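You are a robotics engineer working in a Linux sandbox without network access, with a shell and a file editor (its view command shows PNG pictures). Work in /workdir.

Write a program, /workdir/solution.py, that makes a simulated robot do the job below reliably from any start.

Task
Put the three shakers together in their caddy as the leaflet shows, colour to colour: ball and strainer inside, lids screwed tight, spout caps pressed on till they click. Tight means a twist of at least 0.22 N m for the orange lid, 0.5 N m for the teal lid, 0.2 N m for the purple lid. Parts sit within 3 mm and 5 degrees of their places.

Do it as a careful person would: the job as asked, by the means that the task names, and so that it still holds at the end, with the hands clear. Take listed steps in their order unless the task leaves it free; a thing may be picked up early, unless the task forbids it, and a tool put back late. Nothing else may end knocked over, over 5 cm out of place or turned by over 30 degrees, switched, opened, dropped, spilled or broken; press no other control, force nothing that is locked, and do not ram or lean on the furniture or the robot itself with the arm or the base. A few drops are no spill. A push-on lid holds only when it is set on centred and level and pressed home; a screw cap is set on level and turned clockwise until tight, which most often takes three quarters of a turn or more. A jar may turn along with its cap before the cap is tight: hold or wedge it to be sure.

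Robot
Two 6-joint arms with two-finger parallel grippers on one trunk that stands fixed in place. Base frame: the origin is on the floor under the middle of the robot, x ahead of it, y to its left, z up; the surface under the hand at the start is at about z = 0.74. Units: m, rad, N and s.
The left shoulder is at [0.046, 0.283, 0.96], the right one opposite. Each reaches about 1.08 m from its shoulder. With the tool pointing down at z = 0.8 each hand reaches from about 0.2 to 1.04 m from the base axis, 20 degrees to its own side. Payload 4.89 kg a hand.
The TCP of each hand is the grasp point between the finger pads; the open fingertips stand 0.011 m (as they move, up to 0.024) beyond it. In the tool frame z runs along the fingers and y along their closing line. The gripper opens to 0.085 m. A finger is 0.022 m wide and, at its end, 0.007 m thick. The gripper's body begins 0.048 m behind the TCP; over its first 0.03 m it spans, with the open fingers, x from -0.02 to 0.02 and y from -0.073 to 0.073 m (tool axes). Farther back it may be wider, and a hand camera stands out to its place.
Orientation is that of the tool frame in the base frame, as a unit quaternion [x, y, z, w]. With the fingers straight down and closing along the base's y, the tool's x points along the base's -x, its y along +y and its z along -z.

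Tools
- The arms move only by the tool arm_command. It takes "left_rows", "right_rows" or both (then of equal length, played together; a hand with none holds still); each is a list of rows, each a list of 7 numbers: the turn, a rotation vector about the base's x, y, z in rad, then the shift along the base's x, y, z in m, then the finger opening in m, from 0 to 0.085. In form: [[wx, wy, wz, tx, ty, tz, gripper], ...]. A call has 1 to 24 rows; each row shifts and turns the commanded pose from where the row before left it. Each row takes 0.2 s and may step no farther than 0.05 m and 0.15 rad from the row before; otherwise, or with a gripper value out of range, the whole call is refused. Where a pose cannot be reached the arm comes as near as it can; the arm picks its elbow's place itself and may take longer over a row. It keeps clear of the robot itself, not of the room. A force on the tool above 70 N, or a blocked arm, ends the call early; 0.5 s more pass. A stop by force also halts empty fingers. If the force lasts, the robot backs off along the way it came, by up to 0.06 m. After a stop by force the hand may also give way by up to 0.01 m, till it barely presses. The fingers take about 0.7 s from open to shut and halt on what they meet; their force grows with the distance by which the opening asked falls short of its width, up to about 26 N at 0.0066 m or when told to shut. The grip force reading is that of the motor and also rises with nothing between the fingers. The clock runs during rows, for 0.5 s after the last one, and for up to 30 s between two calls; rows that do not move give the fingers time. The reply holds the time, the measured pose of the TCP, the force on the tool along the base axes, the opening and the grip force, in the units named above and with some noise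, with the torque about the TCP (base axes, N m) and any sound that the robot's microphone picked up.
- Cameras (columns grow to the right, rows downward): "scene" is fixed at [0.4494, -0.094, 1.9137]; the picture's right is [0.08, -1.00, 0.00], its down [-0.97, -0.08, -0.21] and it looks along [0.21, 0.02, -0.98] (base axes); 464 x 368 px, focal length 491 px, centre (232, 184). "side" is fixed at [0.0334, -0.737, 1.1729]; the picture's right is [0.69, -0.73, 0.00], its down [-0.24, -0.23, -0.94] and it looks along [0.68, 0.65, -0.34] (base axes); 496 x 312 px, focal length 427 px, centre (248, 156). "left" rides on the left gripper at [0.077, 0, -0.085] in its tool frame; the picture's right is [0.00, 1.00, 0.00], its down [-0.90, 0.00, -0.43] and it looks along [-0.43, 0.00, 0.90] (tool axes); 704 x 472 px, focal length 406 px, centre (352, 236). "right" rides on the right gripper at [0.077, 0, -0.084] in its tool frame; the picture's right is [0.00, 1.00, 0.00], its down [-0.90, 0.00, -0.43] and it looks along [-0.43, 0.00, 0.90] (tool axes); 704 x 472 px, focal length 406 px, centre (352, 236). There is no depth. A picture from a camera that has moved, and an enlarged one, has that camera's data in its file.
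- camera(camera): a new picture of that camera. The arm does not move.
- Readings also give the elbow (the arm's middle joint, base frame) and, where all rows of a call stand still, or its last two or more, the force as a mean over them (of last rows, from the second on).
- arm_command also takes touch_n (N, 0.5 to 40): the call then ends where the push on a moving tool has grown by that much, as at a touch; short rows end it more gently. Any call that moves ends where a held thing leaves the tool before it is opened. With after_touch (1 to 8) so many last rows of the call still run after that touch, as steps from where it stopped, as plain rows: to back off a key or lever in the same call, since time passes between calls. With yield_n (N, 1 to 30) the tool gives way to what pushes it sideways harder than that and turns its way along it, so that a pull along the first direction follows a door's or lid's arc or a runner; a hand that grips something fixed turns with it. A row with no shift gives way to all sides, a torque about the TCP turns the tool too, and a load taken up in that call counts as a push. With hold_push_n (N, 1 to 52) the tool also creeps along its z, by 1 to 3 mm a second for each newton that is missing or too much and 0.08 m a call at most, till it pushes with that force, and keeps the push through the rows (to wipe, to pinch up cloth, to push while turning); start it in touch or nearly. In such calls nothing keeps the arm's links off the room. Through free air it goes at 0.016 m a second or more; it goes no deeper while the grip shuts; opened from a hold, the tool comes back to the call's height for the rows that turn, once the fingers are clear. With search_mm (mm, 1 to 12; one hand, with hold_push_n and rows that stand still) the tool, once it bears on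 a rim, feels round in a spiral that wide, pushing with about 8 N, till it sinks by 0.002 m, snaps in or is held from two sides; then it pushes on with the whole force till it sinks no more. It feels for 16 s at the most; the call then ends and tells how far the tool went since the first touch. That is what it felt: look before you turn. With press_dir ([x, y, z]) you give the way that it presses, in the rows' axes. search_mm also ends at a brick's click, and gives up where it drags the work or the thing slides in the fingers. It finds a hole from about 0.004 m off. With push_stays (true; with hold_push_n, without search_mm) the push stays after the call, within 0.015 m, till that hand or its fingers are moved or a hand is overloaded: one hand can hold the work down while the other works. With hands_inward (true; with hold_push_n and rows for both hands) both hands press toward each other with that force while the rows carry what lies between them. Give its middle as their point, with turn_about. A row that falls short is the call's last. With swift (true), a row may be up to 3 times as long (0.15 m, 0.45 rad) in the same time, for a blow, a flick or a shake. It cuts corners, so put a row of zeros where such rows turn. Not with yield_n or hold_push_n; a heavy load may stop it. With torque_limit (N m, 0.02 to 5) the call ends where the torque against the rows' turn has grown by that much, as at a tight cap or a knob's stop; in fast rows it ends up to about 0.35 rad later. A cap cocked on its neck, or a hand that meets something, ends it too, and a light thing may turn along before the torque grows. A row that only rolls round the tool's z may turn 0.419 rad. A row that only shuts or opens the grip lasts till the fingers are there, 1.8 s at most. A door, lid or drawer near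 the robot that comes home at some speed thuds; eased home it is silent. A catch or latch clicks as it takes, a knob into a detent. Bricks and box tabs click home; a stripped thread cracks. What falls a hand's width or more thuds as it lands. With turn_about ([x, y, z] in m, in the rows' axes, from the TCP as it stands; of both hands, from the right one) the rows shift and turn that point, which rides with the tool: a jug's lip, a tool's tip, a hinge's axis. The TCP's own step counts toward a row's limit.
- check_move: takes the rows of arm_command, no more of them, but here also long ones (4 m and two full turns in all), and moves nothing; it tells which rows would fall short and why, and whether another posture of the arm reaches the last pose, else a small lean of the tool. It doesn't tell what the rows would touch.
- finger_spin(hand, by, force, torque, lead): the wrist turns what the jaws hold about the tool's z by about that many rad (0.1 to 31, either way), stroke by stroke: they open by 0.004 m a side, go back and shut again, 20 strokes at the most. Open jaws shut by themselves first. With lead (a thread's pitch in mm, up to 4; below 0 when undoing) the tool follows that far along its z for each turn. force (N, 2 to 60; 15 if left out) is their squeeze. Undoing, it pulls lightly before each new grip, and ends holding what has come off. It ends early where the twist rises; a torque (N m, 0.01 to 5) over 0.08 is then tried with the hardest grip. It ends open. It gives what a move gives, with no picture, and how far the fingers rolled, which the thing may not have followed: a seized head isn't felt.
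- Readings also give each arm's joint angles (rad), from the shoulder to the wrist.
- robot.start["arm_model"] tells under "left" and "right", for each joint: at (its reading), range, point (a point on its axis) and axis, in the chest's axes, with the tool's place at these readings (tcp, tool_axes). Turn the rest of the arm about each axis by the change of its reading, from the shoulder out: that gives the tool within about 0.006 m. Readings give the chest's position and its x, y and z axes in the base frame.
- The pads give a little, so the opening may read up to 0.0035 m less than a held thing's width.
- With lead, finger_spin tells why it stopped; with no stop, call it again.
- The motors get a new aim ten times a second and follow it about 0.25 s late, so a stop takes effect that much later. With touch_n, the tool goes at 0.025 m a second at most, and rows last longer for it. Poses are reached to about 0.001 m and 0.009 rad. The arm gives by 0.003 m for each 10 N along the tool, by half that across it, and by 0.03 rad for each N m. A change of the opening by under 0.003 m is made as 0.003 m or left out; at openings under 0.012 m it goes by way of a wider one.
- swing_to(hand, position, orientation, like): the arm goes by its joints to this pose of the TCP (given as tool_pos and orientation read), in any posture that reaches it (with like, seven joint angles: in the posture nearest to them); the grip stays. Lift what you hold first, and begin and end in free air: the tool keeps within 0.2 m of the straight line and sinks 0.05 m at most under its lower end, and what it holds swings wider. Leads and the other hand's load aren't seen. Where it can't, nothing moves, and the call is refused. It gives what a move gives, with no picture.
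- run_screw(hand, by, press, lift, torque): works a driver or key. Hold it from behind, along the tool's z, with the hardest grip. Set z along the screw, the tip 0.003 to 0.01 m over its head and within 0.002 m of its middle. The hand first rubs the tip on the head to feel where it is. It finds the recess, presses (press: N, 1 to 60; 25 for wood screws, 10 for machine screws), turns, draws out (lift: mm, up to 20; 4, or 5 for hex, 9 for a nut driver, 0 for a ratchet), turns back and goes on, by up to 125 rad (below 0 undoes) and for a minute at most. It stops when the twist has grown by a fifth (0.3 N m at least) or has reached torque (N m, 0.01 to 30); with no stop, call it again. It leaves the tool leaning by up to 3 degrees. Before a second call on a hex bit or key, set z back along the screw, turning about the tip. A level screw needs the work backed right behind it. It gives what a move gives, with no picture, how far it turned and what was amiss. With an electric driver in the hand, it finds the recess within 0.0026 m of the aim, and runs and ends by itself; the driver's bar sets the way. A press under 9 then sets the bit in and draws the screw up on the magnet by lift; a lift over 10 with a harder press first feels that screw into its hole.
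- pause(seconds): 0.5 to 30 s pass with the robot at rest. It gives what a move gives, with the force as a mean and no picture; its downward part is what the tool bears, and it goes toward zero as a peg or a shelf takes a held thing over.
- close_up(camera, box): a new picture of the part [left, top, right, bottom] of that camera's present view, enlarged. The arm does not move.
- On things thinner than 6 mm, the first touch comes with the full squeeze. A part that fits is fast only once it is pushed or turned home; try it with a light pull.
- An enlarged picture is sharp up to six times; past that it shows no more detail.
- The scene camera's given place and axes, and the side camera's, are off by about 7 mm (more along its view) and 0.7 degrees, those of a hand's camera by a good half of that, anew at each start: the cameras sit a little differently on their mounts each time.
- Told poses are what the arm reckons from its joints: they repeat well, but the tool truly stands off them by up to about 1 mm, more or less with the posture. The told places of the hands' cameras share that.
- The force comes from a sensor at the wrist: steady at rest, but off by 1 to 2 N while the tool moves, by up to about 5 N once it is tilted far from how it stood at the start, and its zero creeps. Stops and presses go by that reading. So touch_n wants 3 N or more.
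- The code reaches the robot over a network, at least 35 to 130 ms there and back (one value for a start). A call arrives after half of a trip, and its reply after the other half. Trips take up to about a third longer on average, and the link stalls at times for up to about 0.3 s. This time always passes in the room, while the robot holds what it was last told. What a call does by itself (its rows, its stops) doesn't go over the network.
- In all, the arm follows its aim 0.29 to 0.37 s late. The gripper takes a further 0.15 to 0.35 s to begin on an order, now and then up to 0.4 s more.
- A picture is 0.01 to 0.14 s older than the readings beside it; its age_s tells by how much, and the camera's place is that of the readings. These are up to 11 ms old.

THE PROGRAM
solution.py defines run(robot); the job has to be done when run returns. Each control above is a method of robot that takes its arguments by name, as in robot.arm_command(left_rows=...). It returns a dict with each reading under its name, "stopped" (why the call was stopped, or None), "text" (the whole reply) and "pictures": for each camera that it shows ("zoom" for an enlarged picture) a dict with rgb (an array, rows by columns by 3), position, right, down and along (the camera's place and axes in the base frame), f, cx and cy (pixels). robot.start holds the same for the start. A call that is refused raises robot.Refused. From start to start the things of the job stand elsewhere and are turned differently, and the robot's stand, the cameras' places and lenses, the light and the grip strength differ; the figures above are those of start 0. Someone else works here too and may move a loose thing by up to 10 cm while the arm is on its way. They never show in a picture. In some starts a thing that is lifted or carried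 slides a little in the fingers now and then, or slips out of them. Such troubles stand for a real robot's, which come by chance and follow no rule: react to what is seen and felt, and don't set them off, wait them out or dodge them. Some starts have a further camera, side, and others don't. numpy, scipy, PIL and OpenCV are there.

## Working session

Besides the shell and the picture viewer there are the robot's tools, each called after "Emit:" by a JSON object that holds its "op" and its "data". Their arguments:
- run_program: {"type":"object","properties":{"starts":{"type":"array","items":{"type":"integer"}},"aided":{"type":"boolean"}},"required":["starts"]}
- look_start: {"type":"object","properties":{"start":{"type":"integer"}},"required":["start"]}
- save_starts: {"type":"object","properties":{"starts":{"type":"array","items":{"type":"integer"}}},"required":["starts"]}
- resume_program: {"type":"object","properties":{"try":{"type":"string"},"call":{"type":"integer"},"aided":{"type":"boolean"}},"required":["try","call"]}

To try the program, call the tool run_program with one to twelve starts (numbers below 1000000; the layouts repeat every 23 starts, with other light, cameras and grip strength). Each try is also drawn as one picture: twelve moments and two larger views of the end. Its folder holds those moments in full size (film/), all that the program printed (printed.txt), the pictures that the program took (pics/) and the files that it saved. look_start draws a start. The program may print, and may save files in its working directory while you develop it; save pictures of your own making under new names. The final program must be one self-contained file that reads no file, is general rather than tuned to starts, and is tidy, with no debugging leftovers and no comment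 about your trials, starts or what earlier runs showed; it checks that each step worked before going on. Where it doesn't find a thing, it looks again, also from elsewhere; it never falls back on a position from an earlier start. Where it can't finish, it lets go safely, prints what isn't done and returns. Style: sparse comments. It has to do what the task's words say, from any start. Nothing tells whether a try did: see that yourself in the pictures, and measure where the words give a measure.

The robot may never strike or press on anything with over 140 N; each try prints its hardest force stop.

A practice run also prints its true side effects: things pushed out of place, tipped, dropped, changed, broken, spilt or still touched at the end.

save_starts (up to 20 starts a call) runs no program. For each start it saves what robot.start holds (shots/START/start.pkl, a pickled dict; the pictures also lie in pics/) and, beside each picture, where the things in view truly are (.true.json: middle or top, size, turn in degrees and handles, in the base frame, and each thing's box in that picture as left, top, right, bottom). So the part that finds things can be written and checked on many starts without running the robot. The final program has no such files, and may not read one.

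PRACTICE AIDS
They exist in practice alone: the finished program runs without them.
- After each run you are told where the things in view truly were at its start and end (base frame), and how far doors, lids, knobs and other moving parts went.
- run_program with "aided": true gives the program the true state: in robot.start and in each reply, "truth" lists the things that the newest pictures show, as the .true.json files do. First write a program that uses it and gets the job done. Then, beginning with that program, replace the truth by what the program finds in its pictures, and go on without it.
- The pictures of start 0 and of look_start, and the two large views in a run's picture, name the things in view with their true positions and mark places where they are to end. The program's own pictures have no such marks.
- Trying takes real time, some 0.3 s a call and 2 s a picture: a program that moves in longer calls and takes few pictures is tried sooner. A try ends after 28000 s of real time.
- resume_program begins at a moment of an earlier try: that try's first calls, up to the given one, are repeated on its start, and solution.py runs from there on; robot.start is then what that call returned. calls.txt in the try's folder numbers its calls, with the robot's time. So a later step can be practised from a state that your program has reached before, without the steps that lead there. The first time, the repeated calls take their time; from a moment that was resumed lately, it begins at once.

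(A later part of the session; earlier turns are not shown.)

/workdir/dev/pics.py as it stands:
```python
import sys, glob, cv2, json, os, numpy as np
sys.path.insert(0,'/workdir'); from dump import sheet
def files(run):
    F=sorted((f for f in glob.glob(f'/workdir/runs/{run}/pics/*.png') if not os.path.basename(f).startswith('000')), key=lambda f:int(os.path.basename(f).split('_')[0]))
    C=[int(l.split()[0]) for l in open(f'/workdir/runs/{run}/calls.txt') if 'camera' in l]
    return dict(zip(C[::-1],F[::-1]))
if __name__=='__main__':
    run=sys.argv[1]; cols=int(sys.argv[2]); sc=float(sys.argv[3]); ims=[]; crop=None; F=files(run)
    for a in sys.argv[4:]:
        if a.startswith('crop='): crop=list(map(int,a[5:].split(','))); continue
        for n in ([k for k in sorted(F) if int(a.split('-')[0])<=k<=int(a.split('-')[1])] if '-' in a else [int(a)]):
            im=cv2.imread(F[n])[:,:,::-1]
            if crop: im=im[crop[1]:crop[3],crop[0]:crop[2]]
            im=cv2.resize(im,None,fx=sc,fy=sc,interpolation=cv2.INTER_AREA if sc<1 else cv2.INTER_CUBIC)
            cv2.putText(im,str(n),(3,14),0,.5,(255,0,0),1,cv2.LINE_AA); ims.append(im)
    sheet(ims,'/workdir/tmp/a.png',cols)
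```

Emit:
{"op": "run_program", "data": {"starts": [500020,500021,500022,500023,500024,500025,500026,500027,500028,500029,500030,500031]}}

```text
start 500020: the program ran to its end; ended at 1103 s after 541 calls; force stops 0; side effects: none; picture: runs/038_start500020/film.png
truly, at the start (base frame, m): shaker caddy middle [0.745, -0.02, 0.766], turned -90.0 degrees; orange shaker cup middle [0.482, 0.203, 0.795], turned 119.0 degrees; mixing ball middle [0.835, -0.497, 0.755], turned 114.0 degrees; white strainer middle [0.637, -0.037, 0.759], turned 31.0 degrees; teal shaker cup middle [0.786, 0.51, 0.795], turned -52.0 degrees; mixing ball middle [0.817, -0.291, 0.763], turned -113.0 degrees; white strainer middle [0.632, 0.363, 0.759], turned 97.0 degrees; purple shaker cup middle [0.795, 0.199, 0.803], turned 39.0 degrees; mixing ball middle [0.608, -0.406, 0.755], turned -179.0 degrees; white strainer middle [0.631, 0.16, 0.759], turned 94.0 degrees; orange lid middle [0.878, -0.419, 0.77], turned -23.0 degrees; orange spout cap middle [0.7, -0.436, 0.757], turned -141.0 degrees; teal lid middle [0.92, -0.329, 0.767], turned -15.0 degrees; teal spout cap middle [0.576, -0.279, 0.749], turned 180.0 degrees; purple lid middle [0.605, -0.188, 0.767], turned 39.0 degrees; purple spout cap middle [0.827, -0.029, 0.757], turned -156.0 degrees
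truly, at the end (base frame, m): shaker caddy middle [0.745, -0.02, 0.766], turned -90.0 degrees; orange shaker cup middle [0.747, 0.075, 0.809], turned 32.0 degrees; mixing ball middle [0.748, -0.026, 0.773], turned -41.0 degrees; white strainer middle [0.746, 0.075, 0.867], turned -148.0 degrees; teal shaker cup middle [0.746, -0.02, 0.809], turned 124.0 degrees; mixing ball middle [0.748, -0.112, 0.773], turned 87.0 degrees; white strainer middle [0.746, -0.114, 0.867], turned -17.0 degrees; purple shaker cup middle [0.746, -0.114, 0.809], turned -81.0 degrees; mixing ball middle [0.747, 0.07, 0.773], turned 32.0 degrees; white strainer middle [0.746, -0.021, 0.867], turned -35.0 degrees; orange lid middle [0.747, 0.075, 0.874], turned 8.0 degrees; orange spout cap middle [0.747, 0.075, 0.893], turned -140.0 degrees; teal lid middle [0.746, -0.02, 0.875], turned 18.0 degrees; teal spout cap middle [0.746, -0.02, 0.893], turned 162.0 degrees; purple lid middle [0.746, -0.114, 0.874], turned 54.0 degrees; purple spout cap middle [0.746, -0.114, 0.893], turned 76.0 degrees
orange shaker: done, lid tight at 0.72 N m
teal shaker: done, lid tight at 0.91 N m
purple shaker: done, lid tight at 0.81 N m

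start 500021: the program ran to its end; ended at 1225 s after 618 calls; force stops 0; side effects: none; picture: runs/038_start500021/film.png
truly, at the start (base frame, m): shaker caddy middle [0.645, 0.03, 0.766], turned -90.0 degrees; orange shaker cup middle [0.437, 0.372, 0.766], turned 81.0 degrees; mixing ball middle [0.739, -0.368, 0.763], turned 68.0 degrees; white strainer middle [0.654, 0.302, 0.759], turned -113.0 degrees; teal shaker cup middle [0.544, 0.512, 0.795], turned 155.0 degrees; mixing ball middle [0.622, -0.427, 0.755], turned 36.0 degrees; white strainer middle [0.513, 0.198, 0.756], turned -67.0 degrees; purple shaker cup middle [0.491, 0.103, 0.795], turned 176.0 degrees; mixing ball middle [0.536, -0.153, 0.763], turned -94.0 degrees; white strainer middle [0.9, 0.34, 0.751], turned 167.0 degrees; orange lid middle [0.927, -0.314, 0.762], turned -90.0 degrees; orange spout cap middle [0.523, -0.409, 0.753], turned 160.0 degrees; teal lid middle [0.404, -0.134, 0.762], turned -174.0 degrees; teal spout cap middle [0.791, -0.329, 0.757], turned 2.0 degrees; purple lid middle [0.724, -0.22, 0.77], turned -136.0 degrees; purple spout cap middle [0.435, -0.258, 0.749], turned 158.0 degrees
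truly, at the end (base frame, m): shaker caddy middle [0.646, 0.03, 0.766], turned -90.0 degrees; orange shaker cup middle [0.648, 0.126, 0.809], turned -149.0 degrees; mixing ball middle [0.651, 0.033, 0.773], turned -46.0 degrees; white strainer middle [0.647, -0.064, 0.867], turned 170.0 degrees; teal shaker cup middle [0.646, 0.031, 0.809], turned 14.0 degrees; mixing ball middle [0.653, 0.122, 0.773], turned 12.0 degrees; white strainer middle [0.648, 0.126, 0.867], turned -119.0 degrees; purple shaker cup middle [0.646, -0.064, 0.809], turned 125.0 degrees; mixing ball middle [0.65, -0.059, 0.773], turned 133.0 degrees; white strainer middle [0.645, 0.03, 0.867], turned 68.0 degrees; orange lid middle [0.648, 0.126, 0.874], turned -35.0 degrees; orange spout cap middle [0.648, 0.126, 0.893], turned 109.0 degrees; teal lid middle [0.646, 0.031, 0.875], turned -127.0 degrees; teal spout cap middle [0.646, 0.031, 0.893], turned -8.0 degrees; purple lid middle [0.646, -0.064, 0.874], turned -96.0 degrees; purple spout cap middle [0.646, -0.064, 0.893], turned 137.0 degrees
orange shaker: done, lid tight at 0.69 N m
teal shaker: done, lid tight at 0.89 N m
purple shaker: done, lid tight at 0.73 N m

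start 500022: the program ran to its end; ended at 1038 s after 542 calls; force stops 0; side effects: none; picture: runs/038_start500022/film.png
truly, at the start (base frame, m): shaker caddy middle [0.584, -0.152, 0.766], turned -91.0 degrees; orange shaker cup middle [0.584, 0.24, 0.803], turned 74.0 degrees; mixing ball middle [0.518, -0.389, 0.763], turned -104.0 degrees; white strainer middle [0.525, 0.047, 0.759], turned -55.0 degrees; teal shaker cup middle [0.672, 0.253, 0.803], turned 156.0 degrees; mixing ball middle [0.709, -0.412, 0.763], turned -115.0 degrees; white strainer middle [0.42, -0.027, 0.751], turned -173.0 degrees; purple shaker cup middle [0.658, 0.088, 0.803], turned -53.0 degrees; mixing ball middle [0.63, -0.415, 0.763], turned 120.0 degrees; white strainer middle [0.512, 0.154, 0.759], turned 110.0 degrees; orange lid middle [0.657, -0.49, 0.77], turned -154.0 degrees; orange spout cap middle [0.664, -0.235, 0.757], turned 87.0 degrees; teal lid middle [0.766, -0.52, 0.762], turned -144.0 degrees; teal spout cap middle [0.676, -0.337, 0.757], turned -128.0 degrees; purple lid middle [0.493, -0.661, 0.762], turned -176.0 degrees; purple spout cap middle [0.538, -0.327, 0.757], turned -169.0 degrees
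truly, at the end (base frame, m): shaker caddy middle [0.584, -0.153, 0.766], turned -92.0 degrees; orange shaker cup middle [0.588, -0.058, 0.809], turned -44.0 degrees; mixing ball middle [0.582, -0.242, 0.773], turned 115.0 degrees; white strainer middle [0.587, -0.058, 0.867], turned -156.0 degrees; teal shaker cup middle [0.583, -0.153, 0.809], turned -18.0 degrees; mixing ball middle [0.587, -0.059, 0.773], turned 106.0 degrees; white strainer middle [0.583, -0.248, 0.867], turned 101.0 degrees; purple shaker cup middle [0.583, -0.248, 0.809], turned 165.0 degrees; mixing ball middle [0.588, -0.151, 0.773], turned -19.0 degrees; white strainer middle [0.583, -0.153, 0.867], turned -21.0 degrees; orange lid middle [0.588, -0.058, 0.874], turned -106.0 degrees; orange spout cap middle [0.588, -0.058, 0.893], turned -55.0 degrees; teal lid middle [0.583, -0.153, 0.875], turned -110.0 degrees; teal spout cap middle [0.583, -0.153, 0.893], turned -139.0 degrees; purple lid middle [0.583, -0.248, 0.874], turned -140.0 degrees; purple spout cap middle [0.583, -0.248, 0.893], turned 171.0 degrees
orange shaker: done, lid tight at 0.76 N m
teal shaker: done, lid tight at 0.91 N m
purple shaker: done, lid tight at 0.79 N m

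start 500023: the program ran to its end; ended at 1255 s after 613 calls; force stops 0; side effects: none; picture: runs/038_start500023/film.png
truly, at the start (base frame, m): shaker caddy middle [0.645, -0.07, 0.766], turned -90.0 degrees; orange shaker cup middle [0.865, 0.284, 0.795], turned -67.0 degrees; mixing ball middle [0.568, -0.421, 0.763], turned -4.0 degrees; white strainer middle [0.476, 0.102, 0.751], turned -115.0 degrees; teal shaker cup middle [0.707, 0.333, 0.803], turned -104.0 degrees; mixing ball middle [0.596, -0.534, 0.755], turned -18.0 degrees; white strainer middle [0.544, -0.024, 0.759], turned -38.0 degrees; purple shaker cup middle [0.746, 0.062, 0.803], turned -76.0 degrees; mixing ball middle [0.509, -0.423, 0.755], turned 96.0 degrees; white strainer middle [0.581, 0.355, 0.759], turned -132.0 degrees; orange lid middle [0.734, -0.499, 0.77], turned 28.0 degrees; orange spout cap middle [0.597, -0.474, 0.757], turned -14.0 degrees; teal lid middle [0.748, -0.267, 0.77], turned 96.0 degrees; teal spout cap middle [0.543, -0.49, 0.757], turned 116.0 degrees; purple lid middle [0.758, -0.362, 0.77], turned 81.0 degrees; purple spout cap middle [0.54, -0.118, 0.757], turned -62.0 degrees
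truly, at the end (base frame, m): shaker caddy middle [0.646, -0.071, 0.766], turned -90.0 degrees; orange shaker cup middle [0.647, 0.024, 0.809], turned 153.0 degrees; mixing ball middle [0.645, -0.071, 0.773], turned -157.0 degrees; white strainer middle [0.647, -0.164, 0.867], turned 145.0 degrees; teal shaker cup middle [0.645, -0.071, 0.809], turned 164.0 degrees; mixing ball middle [0.642, -0.169, 0.773], turned -121.0 degrees; white strainer middle [0.647, 0.024, 0.867], turned -142.0 degrees; purple shaker cup middle [0.647, -0.165, 0.809], turned -159.0 degrees; mixing ball middle [0.647, 0.023, 0.773], turned -51.0 degrees; white strainer middle [0.645, -0.071, 0.867], turned 75.0 degrees; orange lid middle [0.647, 0.024, 0.874], turned 68.0 degrees; orange spout cap middle [0.647, 0.024, 0.893], turned -2.0 degrees; teal lid middle [0.645, -0.071, 0.875], turned 63.0 degrees; teal spout cap middle [0.645, -0.071, 0.893], turned 130.0 degrees; purple lid middle [0.647, -0.165, 0.874], turned 87.0 degrees; purple spout cap middle [0.647, -0.165, 0.893], turned -96.0 degrees
the left arm stopped in row 20 (left hand): the held thing left the tool; the commanded pose is now the measured one
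orange shaker: done, lid tight at 0.86 N m
teal shaker: done, lid tight at 0.88 N m
purple shaker: done, lid tight at 0.75 N m

start 500024: the program ran to its end; ended at 1096 s after 568 calls; force stops 0; side effects: none; picture: runs/038_start500024/film.png
truly, at the start (base frame, m): shaker caddy middle [0.595, -0.07, 0.766], turned -90.0 degrees; orange shaker cup middle [0.637, 0.304, 0.803], turned -15.0 degrees; mixing ball middle [0.676, -0.032, 0.763], turned 133.0 degrees; white strainer middle [0.529, 0.115, 0.759], turned -166.0 degrees; teal shaker cup middle [0.523, 0.436, 0.795], turned 137.0 degrees; mixing ball middle [0.585, -0.451, 0.767], turned -57.0 degrees; white strainer middle [0.477, -0.049, 0.759], turned -126.0 degrees; purple shaker cup middle [0.66, 0.118, 0.803], turned 104.0 degrees; mixing ball middle [0.541, -0.248, 0.763], turned 91.0 degrees; white strainer middle [0.529, 0.31, 0.759], turned 14.0 degrees; orange lid middle [0.734, -0.525, 0.767], turned -171.0 degrees; orange spout cap middle [0.755, -0.394, 0.753], turned -44.0 degrees; teal lid middle [0.688, -0.275, 0.77], turned -90.0 degrees; teal spout cap middle [0.55, -0.355, 0.757], turned 12.0 degrees; purple lid middle [0.397, -0.261, 0.762], turned 88.0 degrees; purple spout cap middle [0.601, -0.241, 0.757], turned 96.0 degrees
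truly, at the end (base frame, m): shaker caddy middle [0.596, -0.07, 0.766], turned -90.0 degrees; orange shaker cup middle [0.598, 0.026, 0.809], turned -151.0 degrees; mixing ball middle [0.594, -0.159, 0.773], turned -38.0 degrees; white strainer middle [0.596, -0.068, 0.867], turned 18.0 degrees; teal shaker cup middle [0.597, -0.069, 0.809], turned -104.0 degrees; mixing ball middle [0.597, -0.062, 0.773], turned 94.0 degrees; white strainer middle [0.598, 0.027, 0.867], turned 138.0 degrees; purple shaker cup middle [0.595, -0.165, 0.809], turned -22.0 degrees; mixing ball middle [0.602, 0.031, 0.773], turned -80.0 degrees; white strainer middle [0.595, -0.164, 0.867], turned -125.0 degrees; orange lid middle [0.598, 0.026, 0.874], turned -128.0 degrees; orange spout cap middle [0.598, 0.026, 0.893], turned -45.0 degrees; teal lid middle [0.597, -0.069, 0.875], turned -127.0 degrees; teal spout cap middle [0.597, -0.069, 0.893], turned 1.0 degrees; purple lid middle [0.595, -0.165, 0.874], turned 90.0 degrees; purple spout cap middle [0.595, -0.165, 0.893], turned 52.0 degrees
orange shaker: done, lid tight at 0.61 N m
teal shaker: done, lid tight at 0.91 N m
purple shaker: done, lid tight at 0.77 N m

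start 500025: the program ran to its end; ended at 1169 s after 580 calls; force stops 0; side effects: none; picture: runs/038_start500025/film.png
truly, at the start (base frame, m): shaker caddy middle [0.695, 0.03, 0.766], turned -90.0 degrees; orange shaker cup middle [0.496, 0.122, 0.766], turned 89.0 degrees; mixing ball middle [0.55, -0.139, 0.755], turned 172.0 degrees; white strainer middle [0.486, 0.208, 0.751], turned 21.0 degrees; teal shaker cup middle [0.789, 0.445, 0.803], turned -90.0 degrees; mixing ball middle [0.728, -0.119, 0.763], turned -17.0 degrees; white strainer middle [0.648, 0.25, 0.759], turned -23.0 degrees; purple shaker cup middle [0.712, 0.444, 0.803], turned 13.0 degrees; mixing ball middle [0.839, -0.331, 0.763], turned -99.0 degrees; white strainer middle [0.752, 0.359, 0.759], turned -74.0 degrees; orange lid middle [0.673, -0.415, 0.768], turned 75.0 degrees; orange spout cap middle [0.838, -0.437, 0.749], turned 153.0 degrees; teal lid middle [0.788, -0.175, 0.77], turned -90.0 degrees; teal spout cap middle [0.565, -0.309, 0.753], turned -163.0 degrees; purple lid middle [0.764, -0.322, 0.77], turned -178.0 degrees; purple spout cap middle [0.564, -0.354, 0.753], turned -61.0 degrees
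truly, at the end (base frame, m): shaker caddy middle [0.697, 0.03, 0.766], turned -90.0 degrees; orange shaker cup middle [0.698, 0.127, 0.809], turned 175.0 degrees; mixing ball middle [0.7, 0.133, 0.773], turned 23.0 degrees; teal shaker cup middle [0.698, 0.03, 0.809], turned 120.0 degrees; mixing ball middle [0.703, -0.065, 0.773], turned -148.0 degrees; white strainer middle [0.697, 0.127, 0.867], turned -122.0 degrees; purple shaker cup middle [0.697, -0.064, 0.809], turned -167.0 degrees; mixing ball middle [0.7, 0.036, 0.773], turned 106.0 degrees; white strainer middle [0.698, 0.031, 0.867], turned 140.0 degrees; orange lid middle [0.698, 0.127, 0.874], turned 141.0 degrees; orange spout cap middle [0.698, 0.127, 0.893], turned 153.0 degrees; teal lid middle [0.698, 0.03, 0.875], turned -73.0 degrees; teal spout cap middle [0.698, 0.03, 0.893], turned 148.0 degrees; purple lid middle [0.697, -0.064, 0.874], turned 176.0 degrees; purple spout cap middle [0.697, -0.064, 0.893], turned -43.0 degrees
the fingers missed the white strainer
the white strainer is not where it was
orange shaker: done, lid tight at 0.67 N m
teal shaker: done, lid tight at 0.90 N m
purple shaker: done, lid tight at 0.65 N m

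start 500026: the program ran to its end; ended at 1247 s after 633 calls; force stops 0; side effects: none; picture: runs/038_start500026/film.png
truly, at the start (base frame, m): shaker caddy middle [0.595, -0.02, 0.766], turned -90.0 degrees; orange shaker cup middle [0.771, 0.238, 0.799], turned 9.0 degrees; mixing ball middle [0.622, -0.205, 0.763], turned -173.0 degrees; white strainer middle [0.614, 0.415, 0.758], turned -55.0 degrees; teal shaker cup middle [0.841, 0.259, 0.795], turned -65.0 degrees; mixing ball middle [0.511, -0.163, 0.763], turned -62.0 degrees; white strainer middle [0.466, 0.224, 0.757], turned 90.0 degrees; purple shaker cup middle [0.693, 0.072, 0.803], turned 83.0 degrees; mixing ball middle [0.613, -0.468, 0.755], turned -66.0 degrees; white strainer middle [0.652, 0.234, 0.759], turned -96.0 degrees; orange lid middle [0.677, -0.339, 0.77], turned -141.0 degrees; orange spout cap middle [0.43, -0.198, 0.749], turned -142.0 degrees; teal lid middle [0.804, -0.48, 0.762], turned -65.0 degrees; teal spout cap middle [0.532, -0.468, 0.753], turned 174.0 degrees; purple lid middle [0.882, -0.359, 0.762], turned 84.0 degrees; purple spout cap middle [0.754, -0.301, 0.754], turned -97.0 degrees
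truly, at the end (base frame, m): shaker caddy middle [0.596, -0.019, 0.766], turned -90.0 degrees; orange shaker cup middle [0.595, 0.077, 0.809], turned -145.0 degrees; mixing ball middle [0.596, -0.107, 0.773], turned -28.0 degrees; white strainer middle [0.594, 0.077, 0.867], turned 146.0 degrees; teal shaker cup middle [0.595, -0.018, 0.809], turned 103.0 degrees; mixing ball middle [0.6, -0.015, 0.773], turned 127.0 degrees; white strainer middle [0.595, -0.018, 0.867], turned -53.0 degrees; purple shaker cup middle [0.596, -0.113, 0.809], turned -39.0 degrees; mixing ball middle [0.6, 0.08, 0.773], turned -153.0 degrees; white strainer middle [0.595, -0.114, 0.867], turned 125.0 degrees; orange lid middle [0.595, 0.077, 0.874], turned -119.0 degrees; orange spout cap middle [0.595, 0.077, 0.893], turned -170.0 degrees; teal lid middle [0.595, -0.018, 0.875], turned -75.0 degrees; teal spout cap middle [0.595, -0.018, 0.893], turned 111.0 degrees; purple lid middle [0.596, -0.113, 0.874], turned 114.0 degrees; purple spout cap middle [0.596, -0.113, 0.893], turned -115.0 degrees
orange shaker: done, lid tight at 0.68 N m
teal shaker: done, lid tight at 0.90 N m
purple shaker: done, lid tight at 0.64 N m

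start 500027: the program ran to its end; ended at 1007 s after 534 calls; force stops 0; side effects: none; picture: runs/038_start500027/film.png
truly, at the start (base frame, m): shaker caddy middle [0.582, -0.126, 0.766], turned -90.0 degrees; orange shaker cup middle [0.516, 0.385, 0.795], turned 22.0 degrees; mixing ball middle [0.769, -0.561, 0.755], turned -134.0 degrees; white strainer middle [0.872, 0.159, 0.751], turned 46.0 degrees; teal shaker cup middle [0.499, 0.061, 0.803], turned 93.0 degrees; mixing ball middle [0.543, -0.616, 0.755], turned -105.0 degrees; white strainer middle [0.466, 0.303, 0.759], turned 84.0 degrees; purple shaker cup middle [0.558, 0.162, 0.803], turned -112.0 degrees; mixing ball middle [0.659, -0.211, 0.763], turned 147.0 degrees; white strainer middle [0.451, 0.136, 0.757], turned 84.0 degrees; orange lid middle [0.608, -0.638, 0.762], turned -12.0 degrees; orange spout cap middle [0.524, -0.39, 0.757], turned -63.0 degrees; teal lid middle [0.67, -0.408, 0.77], turned -54.0 degrees; teal spout cap middle [0.477, -0.437, 0.757], turned 172.0 degrees; purple lid middle [0.488, -0.309, 0.77], turned 3.0 degrees; purple spout cap middle [0.463, -0.184, 0.757], turned 133.0 degrees
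truly, at the end (base frame, m): shaker caddy middle [0.583, -0.126, 0.766], turned -90.0 degrees; orange shaker cup middle [0.584, -0.03, 0.809], turned -154.0 degrees; mixing ball middle [0.587, -0.033, 0.773], turned 93.0 degrees; white strainer middle [0.584, -0.221, 0.867], turned -82.0 degrees; teal shaker cup middle [0.584, -0.126, 0.809], turned -16.0 degrees; mixing ball middle [0.583, -0.125, 0.773], turned 123.0 degrees; white strainer middle [0.583, -0.125, 0.867], turned -53.0 degrees; purple shaker cup middle [0.584, -0.22, 0.809], turned 96.0 degrees; mixing ball middle [0.586, -0.226, 0.773], turned -50.0 degrees; white strainer middle [0.584, -0.031, 0.867], turned -24.0 degrees; orange lid middle [0.584, -0.03, 0.874], turned 43.0 degrees; orange spout cap middle [0.584, -0.03, 0.893], turned -62.0 degrees; teal lid middle [0.584, -0.126, 0.875], turned -51.0 degrees; teal spout cap middle [0.584, -0.126, 0.893], turned 176.0 degrees; purple lid middle [0.584, -0.22, 0.874], turned 28.0 degrees; purple spout cap middle [0.584, -0.22, 0.893], turned 101.0 degrees
orange shaker: done, lid tight at 0.87 N m
teal shaker: done, lid tight at 0.89 N m
purple shaker: done, lid tight at 0.63 N m

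start 500028: the program ran to its end; ended at 1165 s after 570 calls; force stops 0; side effects: none; picture: runs/038_start500028/film.png
truly, at the start (base frame, m): shaker caddy middle [0.638, -0.121, 0.766], turned -89.0 degrees; orange shaker cup middle [0.546, -0.115, 0.803], turned 148.0 degrees; mixing ball middle [0.578, -0.43, 0.763], turned 39.0 degrees; white strainer middle [0.502, 0.211, 0.756], turned -98.0 degrees; teal shaker cup middle [0.823, 0.242, 0.795], turned 159.0 degrees; mixing ball middle [0.79, -0.404, 0.763], turned 23.0 degrees; white strainer middle [0.441, -0.004, 0.751], turned -1.0 degrees; purple shaker cup middle [0.668, 0.104, 0.803], turned 27.0 degrees; mixing ball middle [0.537, -0.274, 0.763], turned -70.0 degrees; white strainer middle [0.708, 0.289, 0.759], turned -170.0 degrees; orange lid middle [0.506, -0.435, 0.768], turned -92.0 degrees; orange spout cap middle [0.894, -0.529, 0.749], turned -172.0 degrees; teal lid middle [0.738, -0.309, 0.77], turned 116.0 degrees; teal spout cap middle [0.724, -0.417, 0.757], turned 17.0 degrees; purple lid middle [0.58, -0.627, 0.762], turned 73.0 degrees; purple spout cap middle [0.722, -0.147, 0.757], turned -142.0 degrees
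truly, at the end (base frame, m): shaker caddy middle [0.639, -0.121, 0.766], turned -90.0 degrees; orange shaker cup middle [0.639, -0.026, 0.809], turned 49.0 degrees; mixing ball middle [0.643, -0.223, 0.773], turned -103.0 degrees; white strainer middle [0.638, -0.027, 0.867], turned 134.0 degrees; teal shaker cup middle [0.639, -0.121, 0.809], turned -15.0 degrees; mixing ball middle [0.642, -0.126, 0.773], turned -134.0 degrees; white strainer middle [0.641, -0.218, 0.867], turned -99.0 degrees; purple shaker cup middle [0.641, -0.217, 0.809], turned -89.0 degrees; mixing ball middle [0.64, -0.033, 0.773], turned 125.0 degrees; white strainer middle [0.639, -0.121, 0.867], turned 47.0 degrees; orange lid middle [0.639, -0.026, 0.874], turned -92.0 degrees; orange spout cap middle [0.639, -0.026, 0.893], turned -159.0 degrees; teal lid middle [0.639, -0.121, 0.875], turned 144.0 degrees; teal spout cap middle [0.639, -0.121, 0.893], turned 172.0 degrees; purple lid middle [0.641, -0.217, 0.874], turned 134.0 degrees; purple spout cap middle [0.641, -0.217, 0.893], turned 149.0 degrees
the teal cap is not seen well in the hand
orange shaker: done, lid tight at 0.67 N m
teal shaker: done, lid tight at 0.90 N m
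purple shaker: done, lid tight at 0.60 N m

start 500029: the program ran to its end; ended at 1253 s after 618 calls; force stops 0; side effects: none; picture: runs/038_start500029/film.png
truly, at the start (base frame, m): shaker caddy middle [0.595, 0.03, 0.766], turned -90.0 degrees; orange shaker cup middle [0.508, 0.536, 0.795], turned 48.0 degrees; mixing ball middle [0.44, -0.15, 0.755], turned -44.0 degrees; white strainer middle [0.863, 0.396, 0.751], turned 28.0 degrees; teal shaker cup middle [0.813, 0.511, 0.795], turned -56.0 degrees; mixing ball middle [0.495, 0.06, 0.763], turned -160.0 degrees; white strainer middle [0.598, 0.257, 0.759], turned 150.0 degrees; purple shaker cup middle [0.84, 0.292, 0.766], turned -86.0 degrees; mixing ball middle [0.741, -0.098, 0.763], turned 129.0 degrees; white strainer middle [0.506, 0.251, 0.759], turned 175.0 degrees; orange lid middle [0.683, -0.412, 0.768], turned 26.0 degrees; orange spout cap middle [0.572, -0.451, 0.749], turned -65.0 degrees; teal lid middle [0.722, -0.264, 0.77], turned 110.0 degrees; teal spout cap middle [0.714, -0.04, 0.757], turned 117.0 degrees; purple lid middle [0.451, -0.074, 0.767], turned 92.0 degrees; purple spout cap middle [0.647, -0.321, 0.757], turned 94.0 degrees
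truly, at the end (base frame, m): shaker caddy middle [0.596, 0.029, 0.766], turned -90.0 degrees; orange shaker cup middle [0.597, 0.124, 0.809], turned -54.0 degrees; mixing ball middle [0.597, 0.118, 0.773], turned 174.0 degrees; white strainer middle [0.597, -0.065, 0.867], turned -58.0 degrees; teal shaker cup middle [0.596, 0.03, 0.809], turned 165.0 degrees; mixing ball middle [0.597, -0.071, 0.773], turned 152.0 degrees; white strainer middle [0.596, 0.124, 0.867], turned 78.0 degrees; purple shaker cup middle [0.596, -0.065, 0.809], turned -16.0 degrees; mixing ball middle [0.598, 0.024, 0.773], turned -1.0 degrees; white strainer middle [0.596, 0.029, 0.867], turned 93.0 degrees; orange lid middle [0.597, 0.124, 0.874], turned 86.0 degrees; orange spout cap middle [0.597, 0.124, 0.893], turned -65.0 degrees; teal lid middle [0.596, 0.03, 0.875], turned -175.0 degrees; teal spout cap middle [0.596, 0.03, 0.893], turned 64.0 degrees; purple lid middle [0.596, -0.065, 0.874], turned 117.0 degrees; purple spout cap middle [0.596, -0.065, 0.893], turned 84.0 degrees
orange shaker: done, lid tight at 0.62 N m
teal shaker: done, lid tight at 0.89 N m
purple shaker: done, lid tight at 0.65 N m

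start 500030: the program ran to its end; ended at 1146 s after 586 calls; force stops 0; side effects: none; picture: runs/038_start500030/film.png
truly, at the start (base frame, m): shaker caddy middle [0.595, -0.17, 0.766], turned -90.0 degrees; orange shaker cup middle [0.391, -0.028, 0.766], turned 89.0 degrees; mixing ball middle [0.611, -0.489, 0.767], turned -179.0 degrees; white strainer middle [0.677, 0.137, 0.759], turned 42.0 degrees; teal shaker cup middle [0.595, 0.022, 0.803], turned 132.0 degrees; mixing ball middle [0.48, -0.201, 0.763], turned 105.0 degrees; white strainer middle [0.676, 0.266, 0.758], turned 79.0 degrees; purple shaker cup middle [0.688, -0.018, 0.803], turned 88.0 degrees; mixing ball middle [0.755, -0.613, 0.755], turned 64.0 degrees; white strainer middle [0.492, 0.133, 0.759], turned 102.0 degrees; orange lid middle [0.46, -0.374, 0.768], turned 6.0 degrees; orange spout cap middle [0.466, -0.598, 0.753], turned 75.0 degrees; teal lid middle [0.456, -0.461, 0.767], turned -80.0 degrees; teal spout cap middle [0.666, -0.257, 0.757], turned 21.0 degrees; purple lid middle [0.644, -0.624, 0.767], turned 141.0 degrees; purple spout cap middle [0.51, -0.648, 0.749], turned -176.0 degrees
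truly, at the end (base frame, m): shaker caddy middle [0.595, -0.17, 0.766], turned -90.0 degrees; orange shaker cup middle [0.597, -0.075, 0.809], turned 7.0 degrees; mixing ball middle [0.595, -0.272, 0.773], turned 73.0 degrees; white strainer middle [0.596, -0.266, 0.867], turned -34.0 degrees; teal shaker cup middle [0.595, -0.17, 0.809], turned 43.0 degrees; mixing ball middle [0.593, -0.177, 0.773], turned -52.0 degrees; white strainer middle [0.597, -0.074, 0.867], turned -55.0 degrees; purple shaker cup middle [0.596, -0.265, 0.809], turned 40.0 degrees; mixing ball middle [0.594, -0.074, 0.773], turned -64.0 degrees; white strainer middle [0.595, -0.17, 0.867], turned 9.0 degrees; orange lid middle [0.597, -0.075, 0.874], turned 2.0 degrees; orange spout cap middle [0.597, -0.075, 0.893], turned 44.0 degrees; teal lid middle [0.595, -0.17, 0.875], turned -47.0 degrees; teal spout cap middle [0.595, -0.17, 0.893], turned -121.0 degrees; purple lid middle [0.596, -0.265, 0.874], turned -137.0 degrees; purple spout cap middle [0.596, -0.265, 0.893], turned -149.0 degrees
orange shaker: done, lid tight at 0.87 N m
teal shaker: done, lid tight at 0.88 N m
purple shaker: done, lid tight at 0.62 N m

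start 500031: the program ran to its end; ended at 3132 s after 1525 calls; force stops 0; side effects: none; picture: runs/038_start500031/film.png
truly, at the start (base frame, m): shaker caddy middle [0.695, -0.02, 0.766], turned -90.0 degrees; orange shaker cup middle [0.734, 0.261, 0.803], turned 83.0 degrees; mixing ball middle [0.6, -0.396, 0.763], turned -45.0 degrees; white strainer middle [0.568, 0.08, 0.757], turned 24.0 degrees; teal shaker cup middle [0.788, 0.344, 0.803], turned 93.0 degrees; mixing ball middle [0.616, -0.174, 0.763], turned 104.0 degrees; white strainer middle [0.664, 0.355, 0.759], turned -142.0 degrees; purple shaker cup middle [0.738, 0.493, 0.795], turned 176.0 degrees; mixing ball middle [0.806, -0.119, 0.763], turned 52.0 degrees; white strainer middle [0.576, 0.155, 0.759], turned 178.0 degrees; orange lid middle [0.826, -0.454, 0.768], turned -127.0 degrees; orange spout cap middle [0.61, -0.106, 0.757], turned 69.0 degrees; teal lid middle [0.788, -0.225, 0.77], turned -90.0 degrees; teal spout cap middle [0.556, -0.227, 0.753], turned 81.0 degrees; purple lid middle [0.68, -0.528, 0.762], turned -72.0 degrees; purple spout cap middle [0.448, -0.187, 0.749], turned 53.0 degrees
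truly, at the end (base frame, m): shaker caddy middle [0.696, -0.02, 0.766], turned -90.0 degrees; orange shaker cup middle [0.697, 0.075, 0.809], turned -80.0 degrees; mixing ball middle [0.694, -0.024, 0.773], turned 165.0 degrees; white strainer middle [0.697, 0.075, 0.867], turned -94.0 degrees; teal shaker cup middle [0.697, -0.02, 0.809], turned -53.0 degrees; mixing ball middle [0.699, 0.069, 0.773], turned -47.0 degrees; white strainer middle [0.697, -0.019, 0.867], turned 79.0 degrees; purple shaker cup middle [0.697, -0.115, 0.809], turned -26.0 degrees; mixing ball middle [0.696, -0.116, 0.773], turned -128.0 degrees; white strainer middle [0.696, -0.116, 0.867], turned 59.0 degrees; orange lid middle [0.697, 0.075, 0.874], turned -116.0 degrees; orange spout cap middle [0.697, 0.075, 0.893], turned 29.0 degrees; teal lid middle [0.697, -0.02, 0.875], turned -71.0 degrees; teal spout cap middle [0.697, -0.02, 0.893], turned -135.0 degrees; purple lid middle [0.697, -0.115, 0.874], turned -30.0 degrees; purple spout cap middle [0.697, -0.115, 0.893], turned 17.0 degrees
the left arm stopped in row 13 (left hand): the held thing left the tool; the commanded pose is now the measured one
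the left arm stopped in row 10 (left hand): the held thing left the tool; the commanded pose is now the measured one
the teal cap is not seen well in the hand
the teal cap does not go in
the teal cap does not go in
the teal cap does not go in
the teal cap does not go in
the teal cap does not go in
the teal cap does not go in
the teal cap does not go in
the teal cap does not go in
the teal cap does not go in
the teal cap does not go in
the teal cap does not go in
the teal cap does not go in
the teal cap does not go in
the teal cap does not go in
the teal cap does not go in
the teal cap does not go in
the right arm stopped in row 7 (right hand): the held thing left the tool; the commanded pose is now the measured one
the left arm stopped in row 6 (left hand): the held thing left the tool; the commanded pose is now the measured one
the teal cap does not go in
the teal cap does not go in
the teal cap does not go in
the right arm stopped in row 8 (right hand): the held thing left the tool; the commanded pose is now the measured one
orange shaker: done, lid tight at 0.70 N m
teal shaker: done, lid tight at 0.90 N m
purple shaker: done, lid tight at 0.68 N m
```

```bash
cd /workdir && export OMP_NUM_THREADS=1 && ls runs/038_start500031; head -5 runs/038_start500031/calls.txt; grep -n "left the tool" runs/038_start500031/calls.txt | cut -c1-200; sed -n 560,660p runs/038_start500031/calls.txt | cut -c1-110 | awk '{printf "%s | ", $0} NR%3==0 {print ""}'; cat dev/replay.py | head -50
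```

```text
calls.txt
film
film.png
pics
printed.txt
solution.py
1 2.7 s arm_command
2 4.9 s arm_command
3 5.0 s camera
4 8.5 s arm_command
5 8.6 s camera
560 1163.5 s arm_command | 561 1164.5 s arm_command | 562 1165.8 s arm_command | 
563 1167.3 s arm_command | 564 1170.2 s arm_command | 565 1172.0 s arm_command | 
566 1172.0 s camera | 567 1176.1 s arm_command | 568 1176.1 s camera | 
569 1181.0 s arm_command | 570 1181.0 s camera | 571 1186.2 s arm_command | 
572 1186.2 s camera | 573 1193.3 s arm_command | 574 1193.3 s camera | 
575 1203.4 s arm_command | 576 1206.9 s arm_command | 577 1207.0 s camera | 
578 1216.0 s arm_command | 579 1216.1 s camera | 580 1223.9 s arm_command | 
581 1225.3 s arm_command | 582 1225.4 s camera | 583 1227.3 s arm_command | 
584 1230.4 s arm_command | 585 1232.4 s arm_command | 586 1234.1 s arm_command | 
587 1244.3 s arm_command | 588 1245.6 s arm_command | 589 1247.7 s arm_command | 
590 1249.4 s arm_command | 591 1250.9 s arm_command | 592 1256.8 s arm_command | 
593 1258.5 s arm_command | 594 1258.6 s camera | 595 1263.4 s arm_command | 
596 1263.5 s camera | 597 1266.1 s arm_command | 598 1270.3 s arm_command | 
599 1270.4 s camera | 600 1271.8 s arm_command | 601 1274.9 s arm_command | 
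602 1277.1 s arm_command | 603 1278.9 s arm_command | 604 1284.0 s arm_command | 
605 1284.1 s camera | 606 1285.3 s arm_command | 607 1286.5 s arm_command | 
608 1293.1 s arm_command | 609 1294.4 s arm_command | 610 1297.2 s arm_command | 
611 1298.6 s arm_command | 612 1300.1 s arm_command | 613 1312.5 s arm_command | 
614 1317.1 s arm_command | 615 1317.2 s camera | 616 1322.7 s arm_command | 
617 1322.8 s camera | 618 1327.0 s arm_command | 619 1327.1 s camera | 
620 1329.8 s arm_command | 621 1338.1 s arm_command | 622 1338.2 s camera | 
623 1339.8 s arm_command | 624 1342.9 s arm_command | 625 1344.4 s arm_command | 
626 1346.2 s arm_command | 627 1356.6 s arm_command | 628 1359.7 s arm_command | 
629 1361.0 s arm_command | 630 1363.5 s arm_command | 631 1364.8 s arm_command | 
632 1366.3 s arm_command | 633 1373.5 s arm_command | 634 1375.0 s arm_command | 
635 1375.1 s camera | 636 1379.5 s arm_command | 637 1379.6 s camera | 
638 1383.7 s arm_command | 639 1383.7 s camera | 640 1389.4 s arm_command | 
641 1389.5 s camera | 642 1397.4 s arm_command | 643 1401.0 s arm_command | 
644 1401.0 s camera | 645 1408.4 s arm_command | 646 1408.4 s camera | 
647 1412.8 s arm_command | 648 1415.8 s arm_command | 649 1415.9 s camera | 
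650 1417.3 s arm_command | 651 1420.4 s arm_command | 652 1421.7 s arm_command | 
653 1423.4 s arm_command | 654 1428.4 s arm_command | 655 1428.4 s camera | 
656 1430.8 s arm_command | 657 1432.2 s arm_command | 658 1433.7 s arm_command | 
659 1435.2 s arm_command | 660 1435.3 s camera | # open-loop replay of a recorded try through the present source
import sys, pickle, cv2, numpy as np
sys.path.insert(0,'/workdir/dev'); from pics import files
class End(BaseException): pass
class Replay:
    class Refused(Exception): pass
    def __init__(s,run,stop=None):
        s.log=pickle.load(open(f'/workdir/runs/{run}/log.pkl','rb')); s.start=s.log[0][2]; s.i=0; s.stop=stop or len(s.log)-1
        s.F=dict(zip([i for i,x in enumerate(s.log) if x[0]=='camera'][::-1],list(files(run).values())))
    def __getattr__(s,name):
        def call(**k):
            s.i+=1
            if s.i>s.stop: raise End('stop')
            n,k0,r=s.log[s.i]
            if n!=name or set(k)!=set(k0): raise End(f'diverged at {s.i}: {name} {list(k)} vs {n} {list(k0)}')
            if isinstance(r,str): raise s.Refused(r)
            if n=='camera':
                r=dict(r); c=k['camera']; r['pictures']={c:dict(r['pictures'][c],rgb=cv2.imread(s.F[s.i])[:,:,::-1].copy())}
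            return r
        return call
def play(run,stop=None,own=True):
    G={'REPLAY':1,'__name__':'sol'}
    exec(compile(open(f'/workdir/runs/{run}/solution.py' if own else '/workdir/solution.py').read(),'sol','exec'),G)
    jobs=[]; init=G['Job'].__init__
    def new(self,r): init(self,r); jobs.append(self)
    G['Job'].__init__=new
    try: G['run'](Replay(run,stop))
    except End as e:
        print(e); tb=e.__traceback__; G['frames']={}
        while tb: G['frames'][tb.tb_frame.f_code.co_name]=tb.tb_frame.f_locals; tb=tb.tb_next
    return jobs[0],G
def drawer(G):
    s=open('/workdir/dev/vis.py').read(); exec(s[s.index('def draw'):].replace('v.rgb.copy()','v.image.clip(0,255).astype(np.uint8)'),G); return G['draw']
sys.path.insert(0,'/workdir'); from dump import sheet
```

```bash
cd /workdir && export OMP_NUM_THREADS=1 && python3 dev/pics.py 038_start500031 5 0.42 590-710
```

```text
(no output)
```

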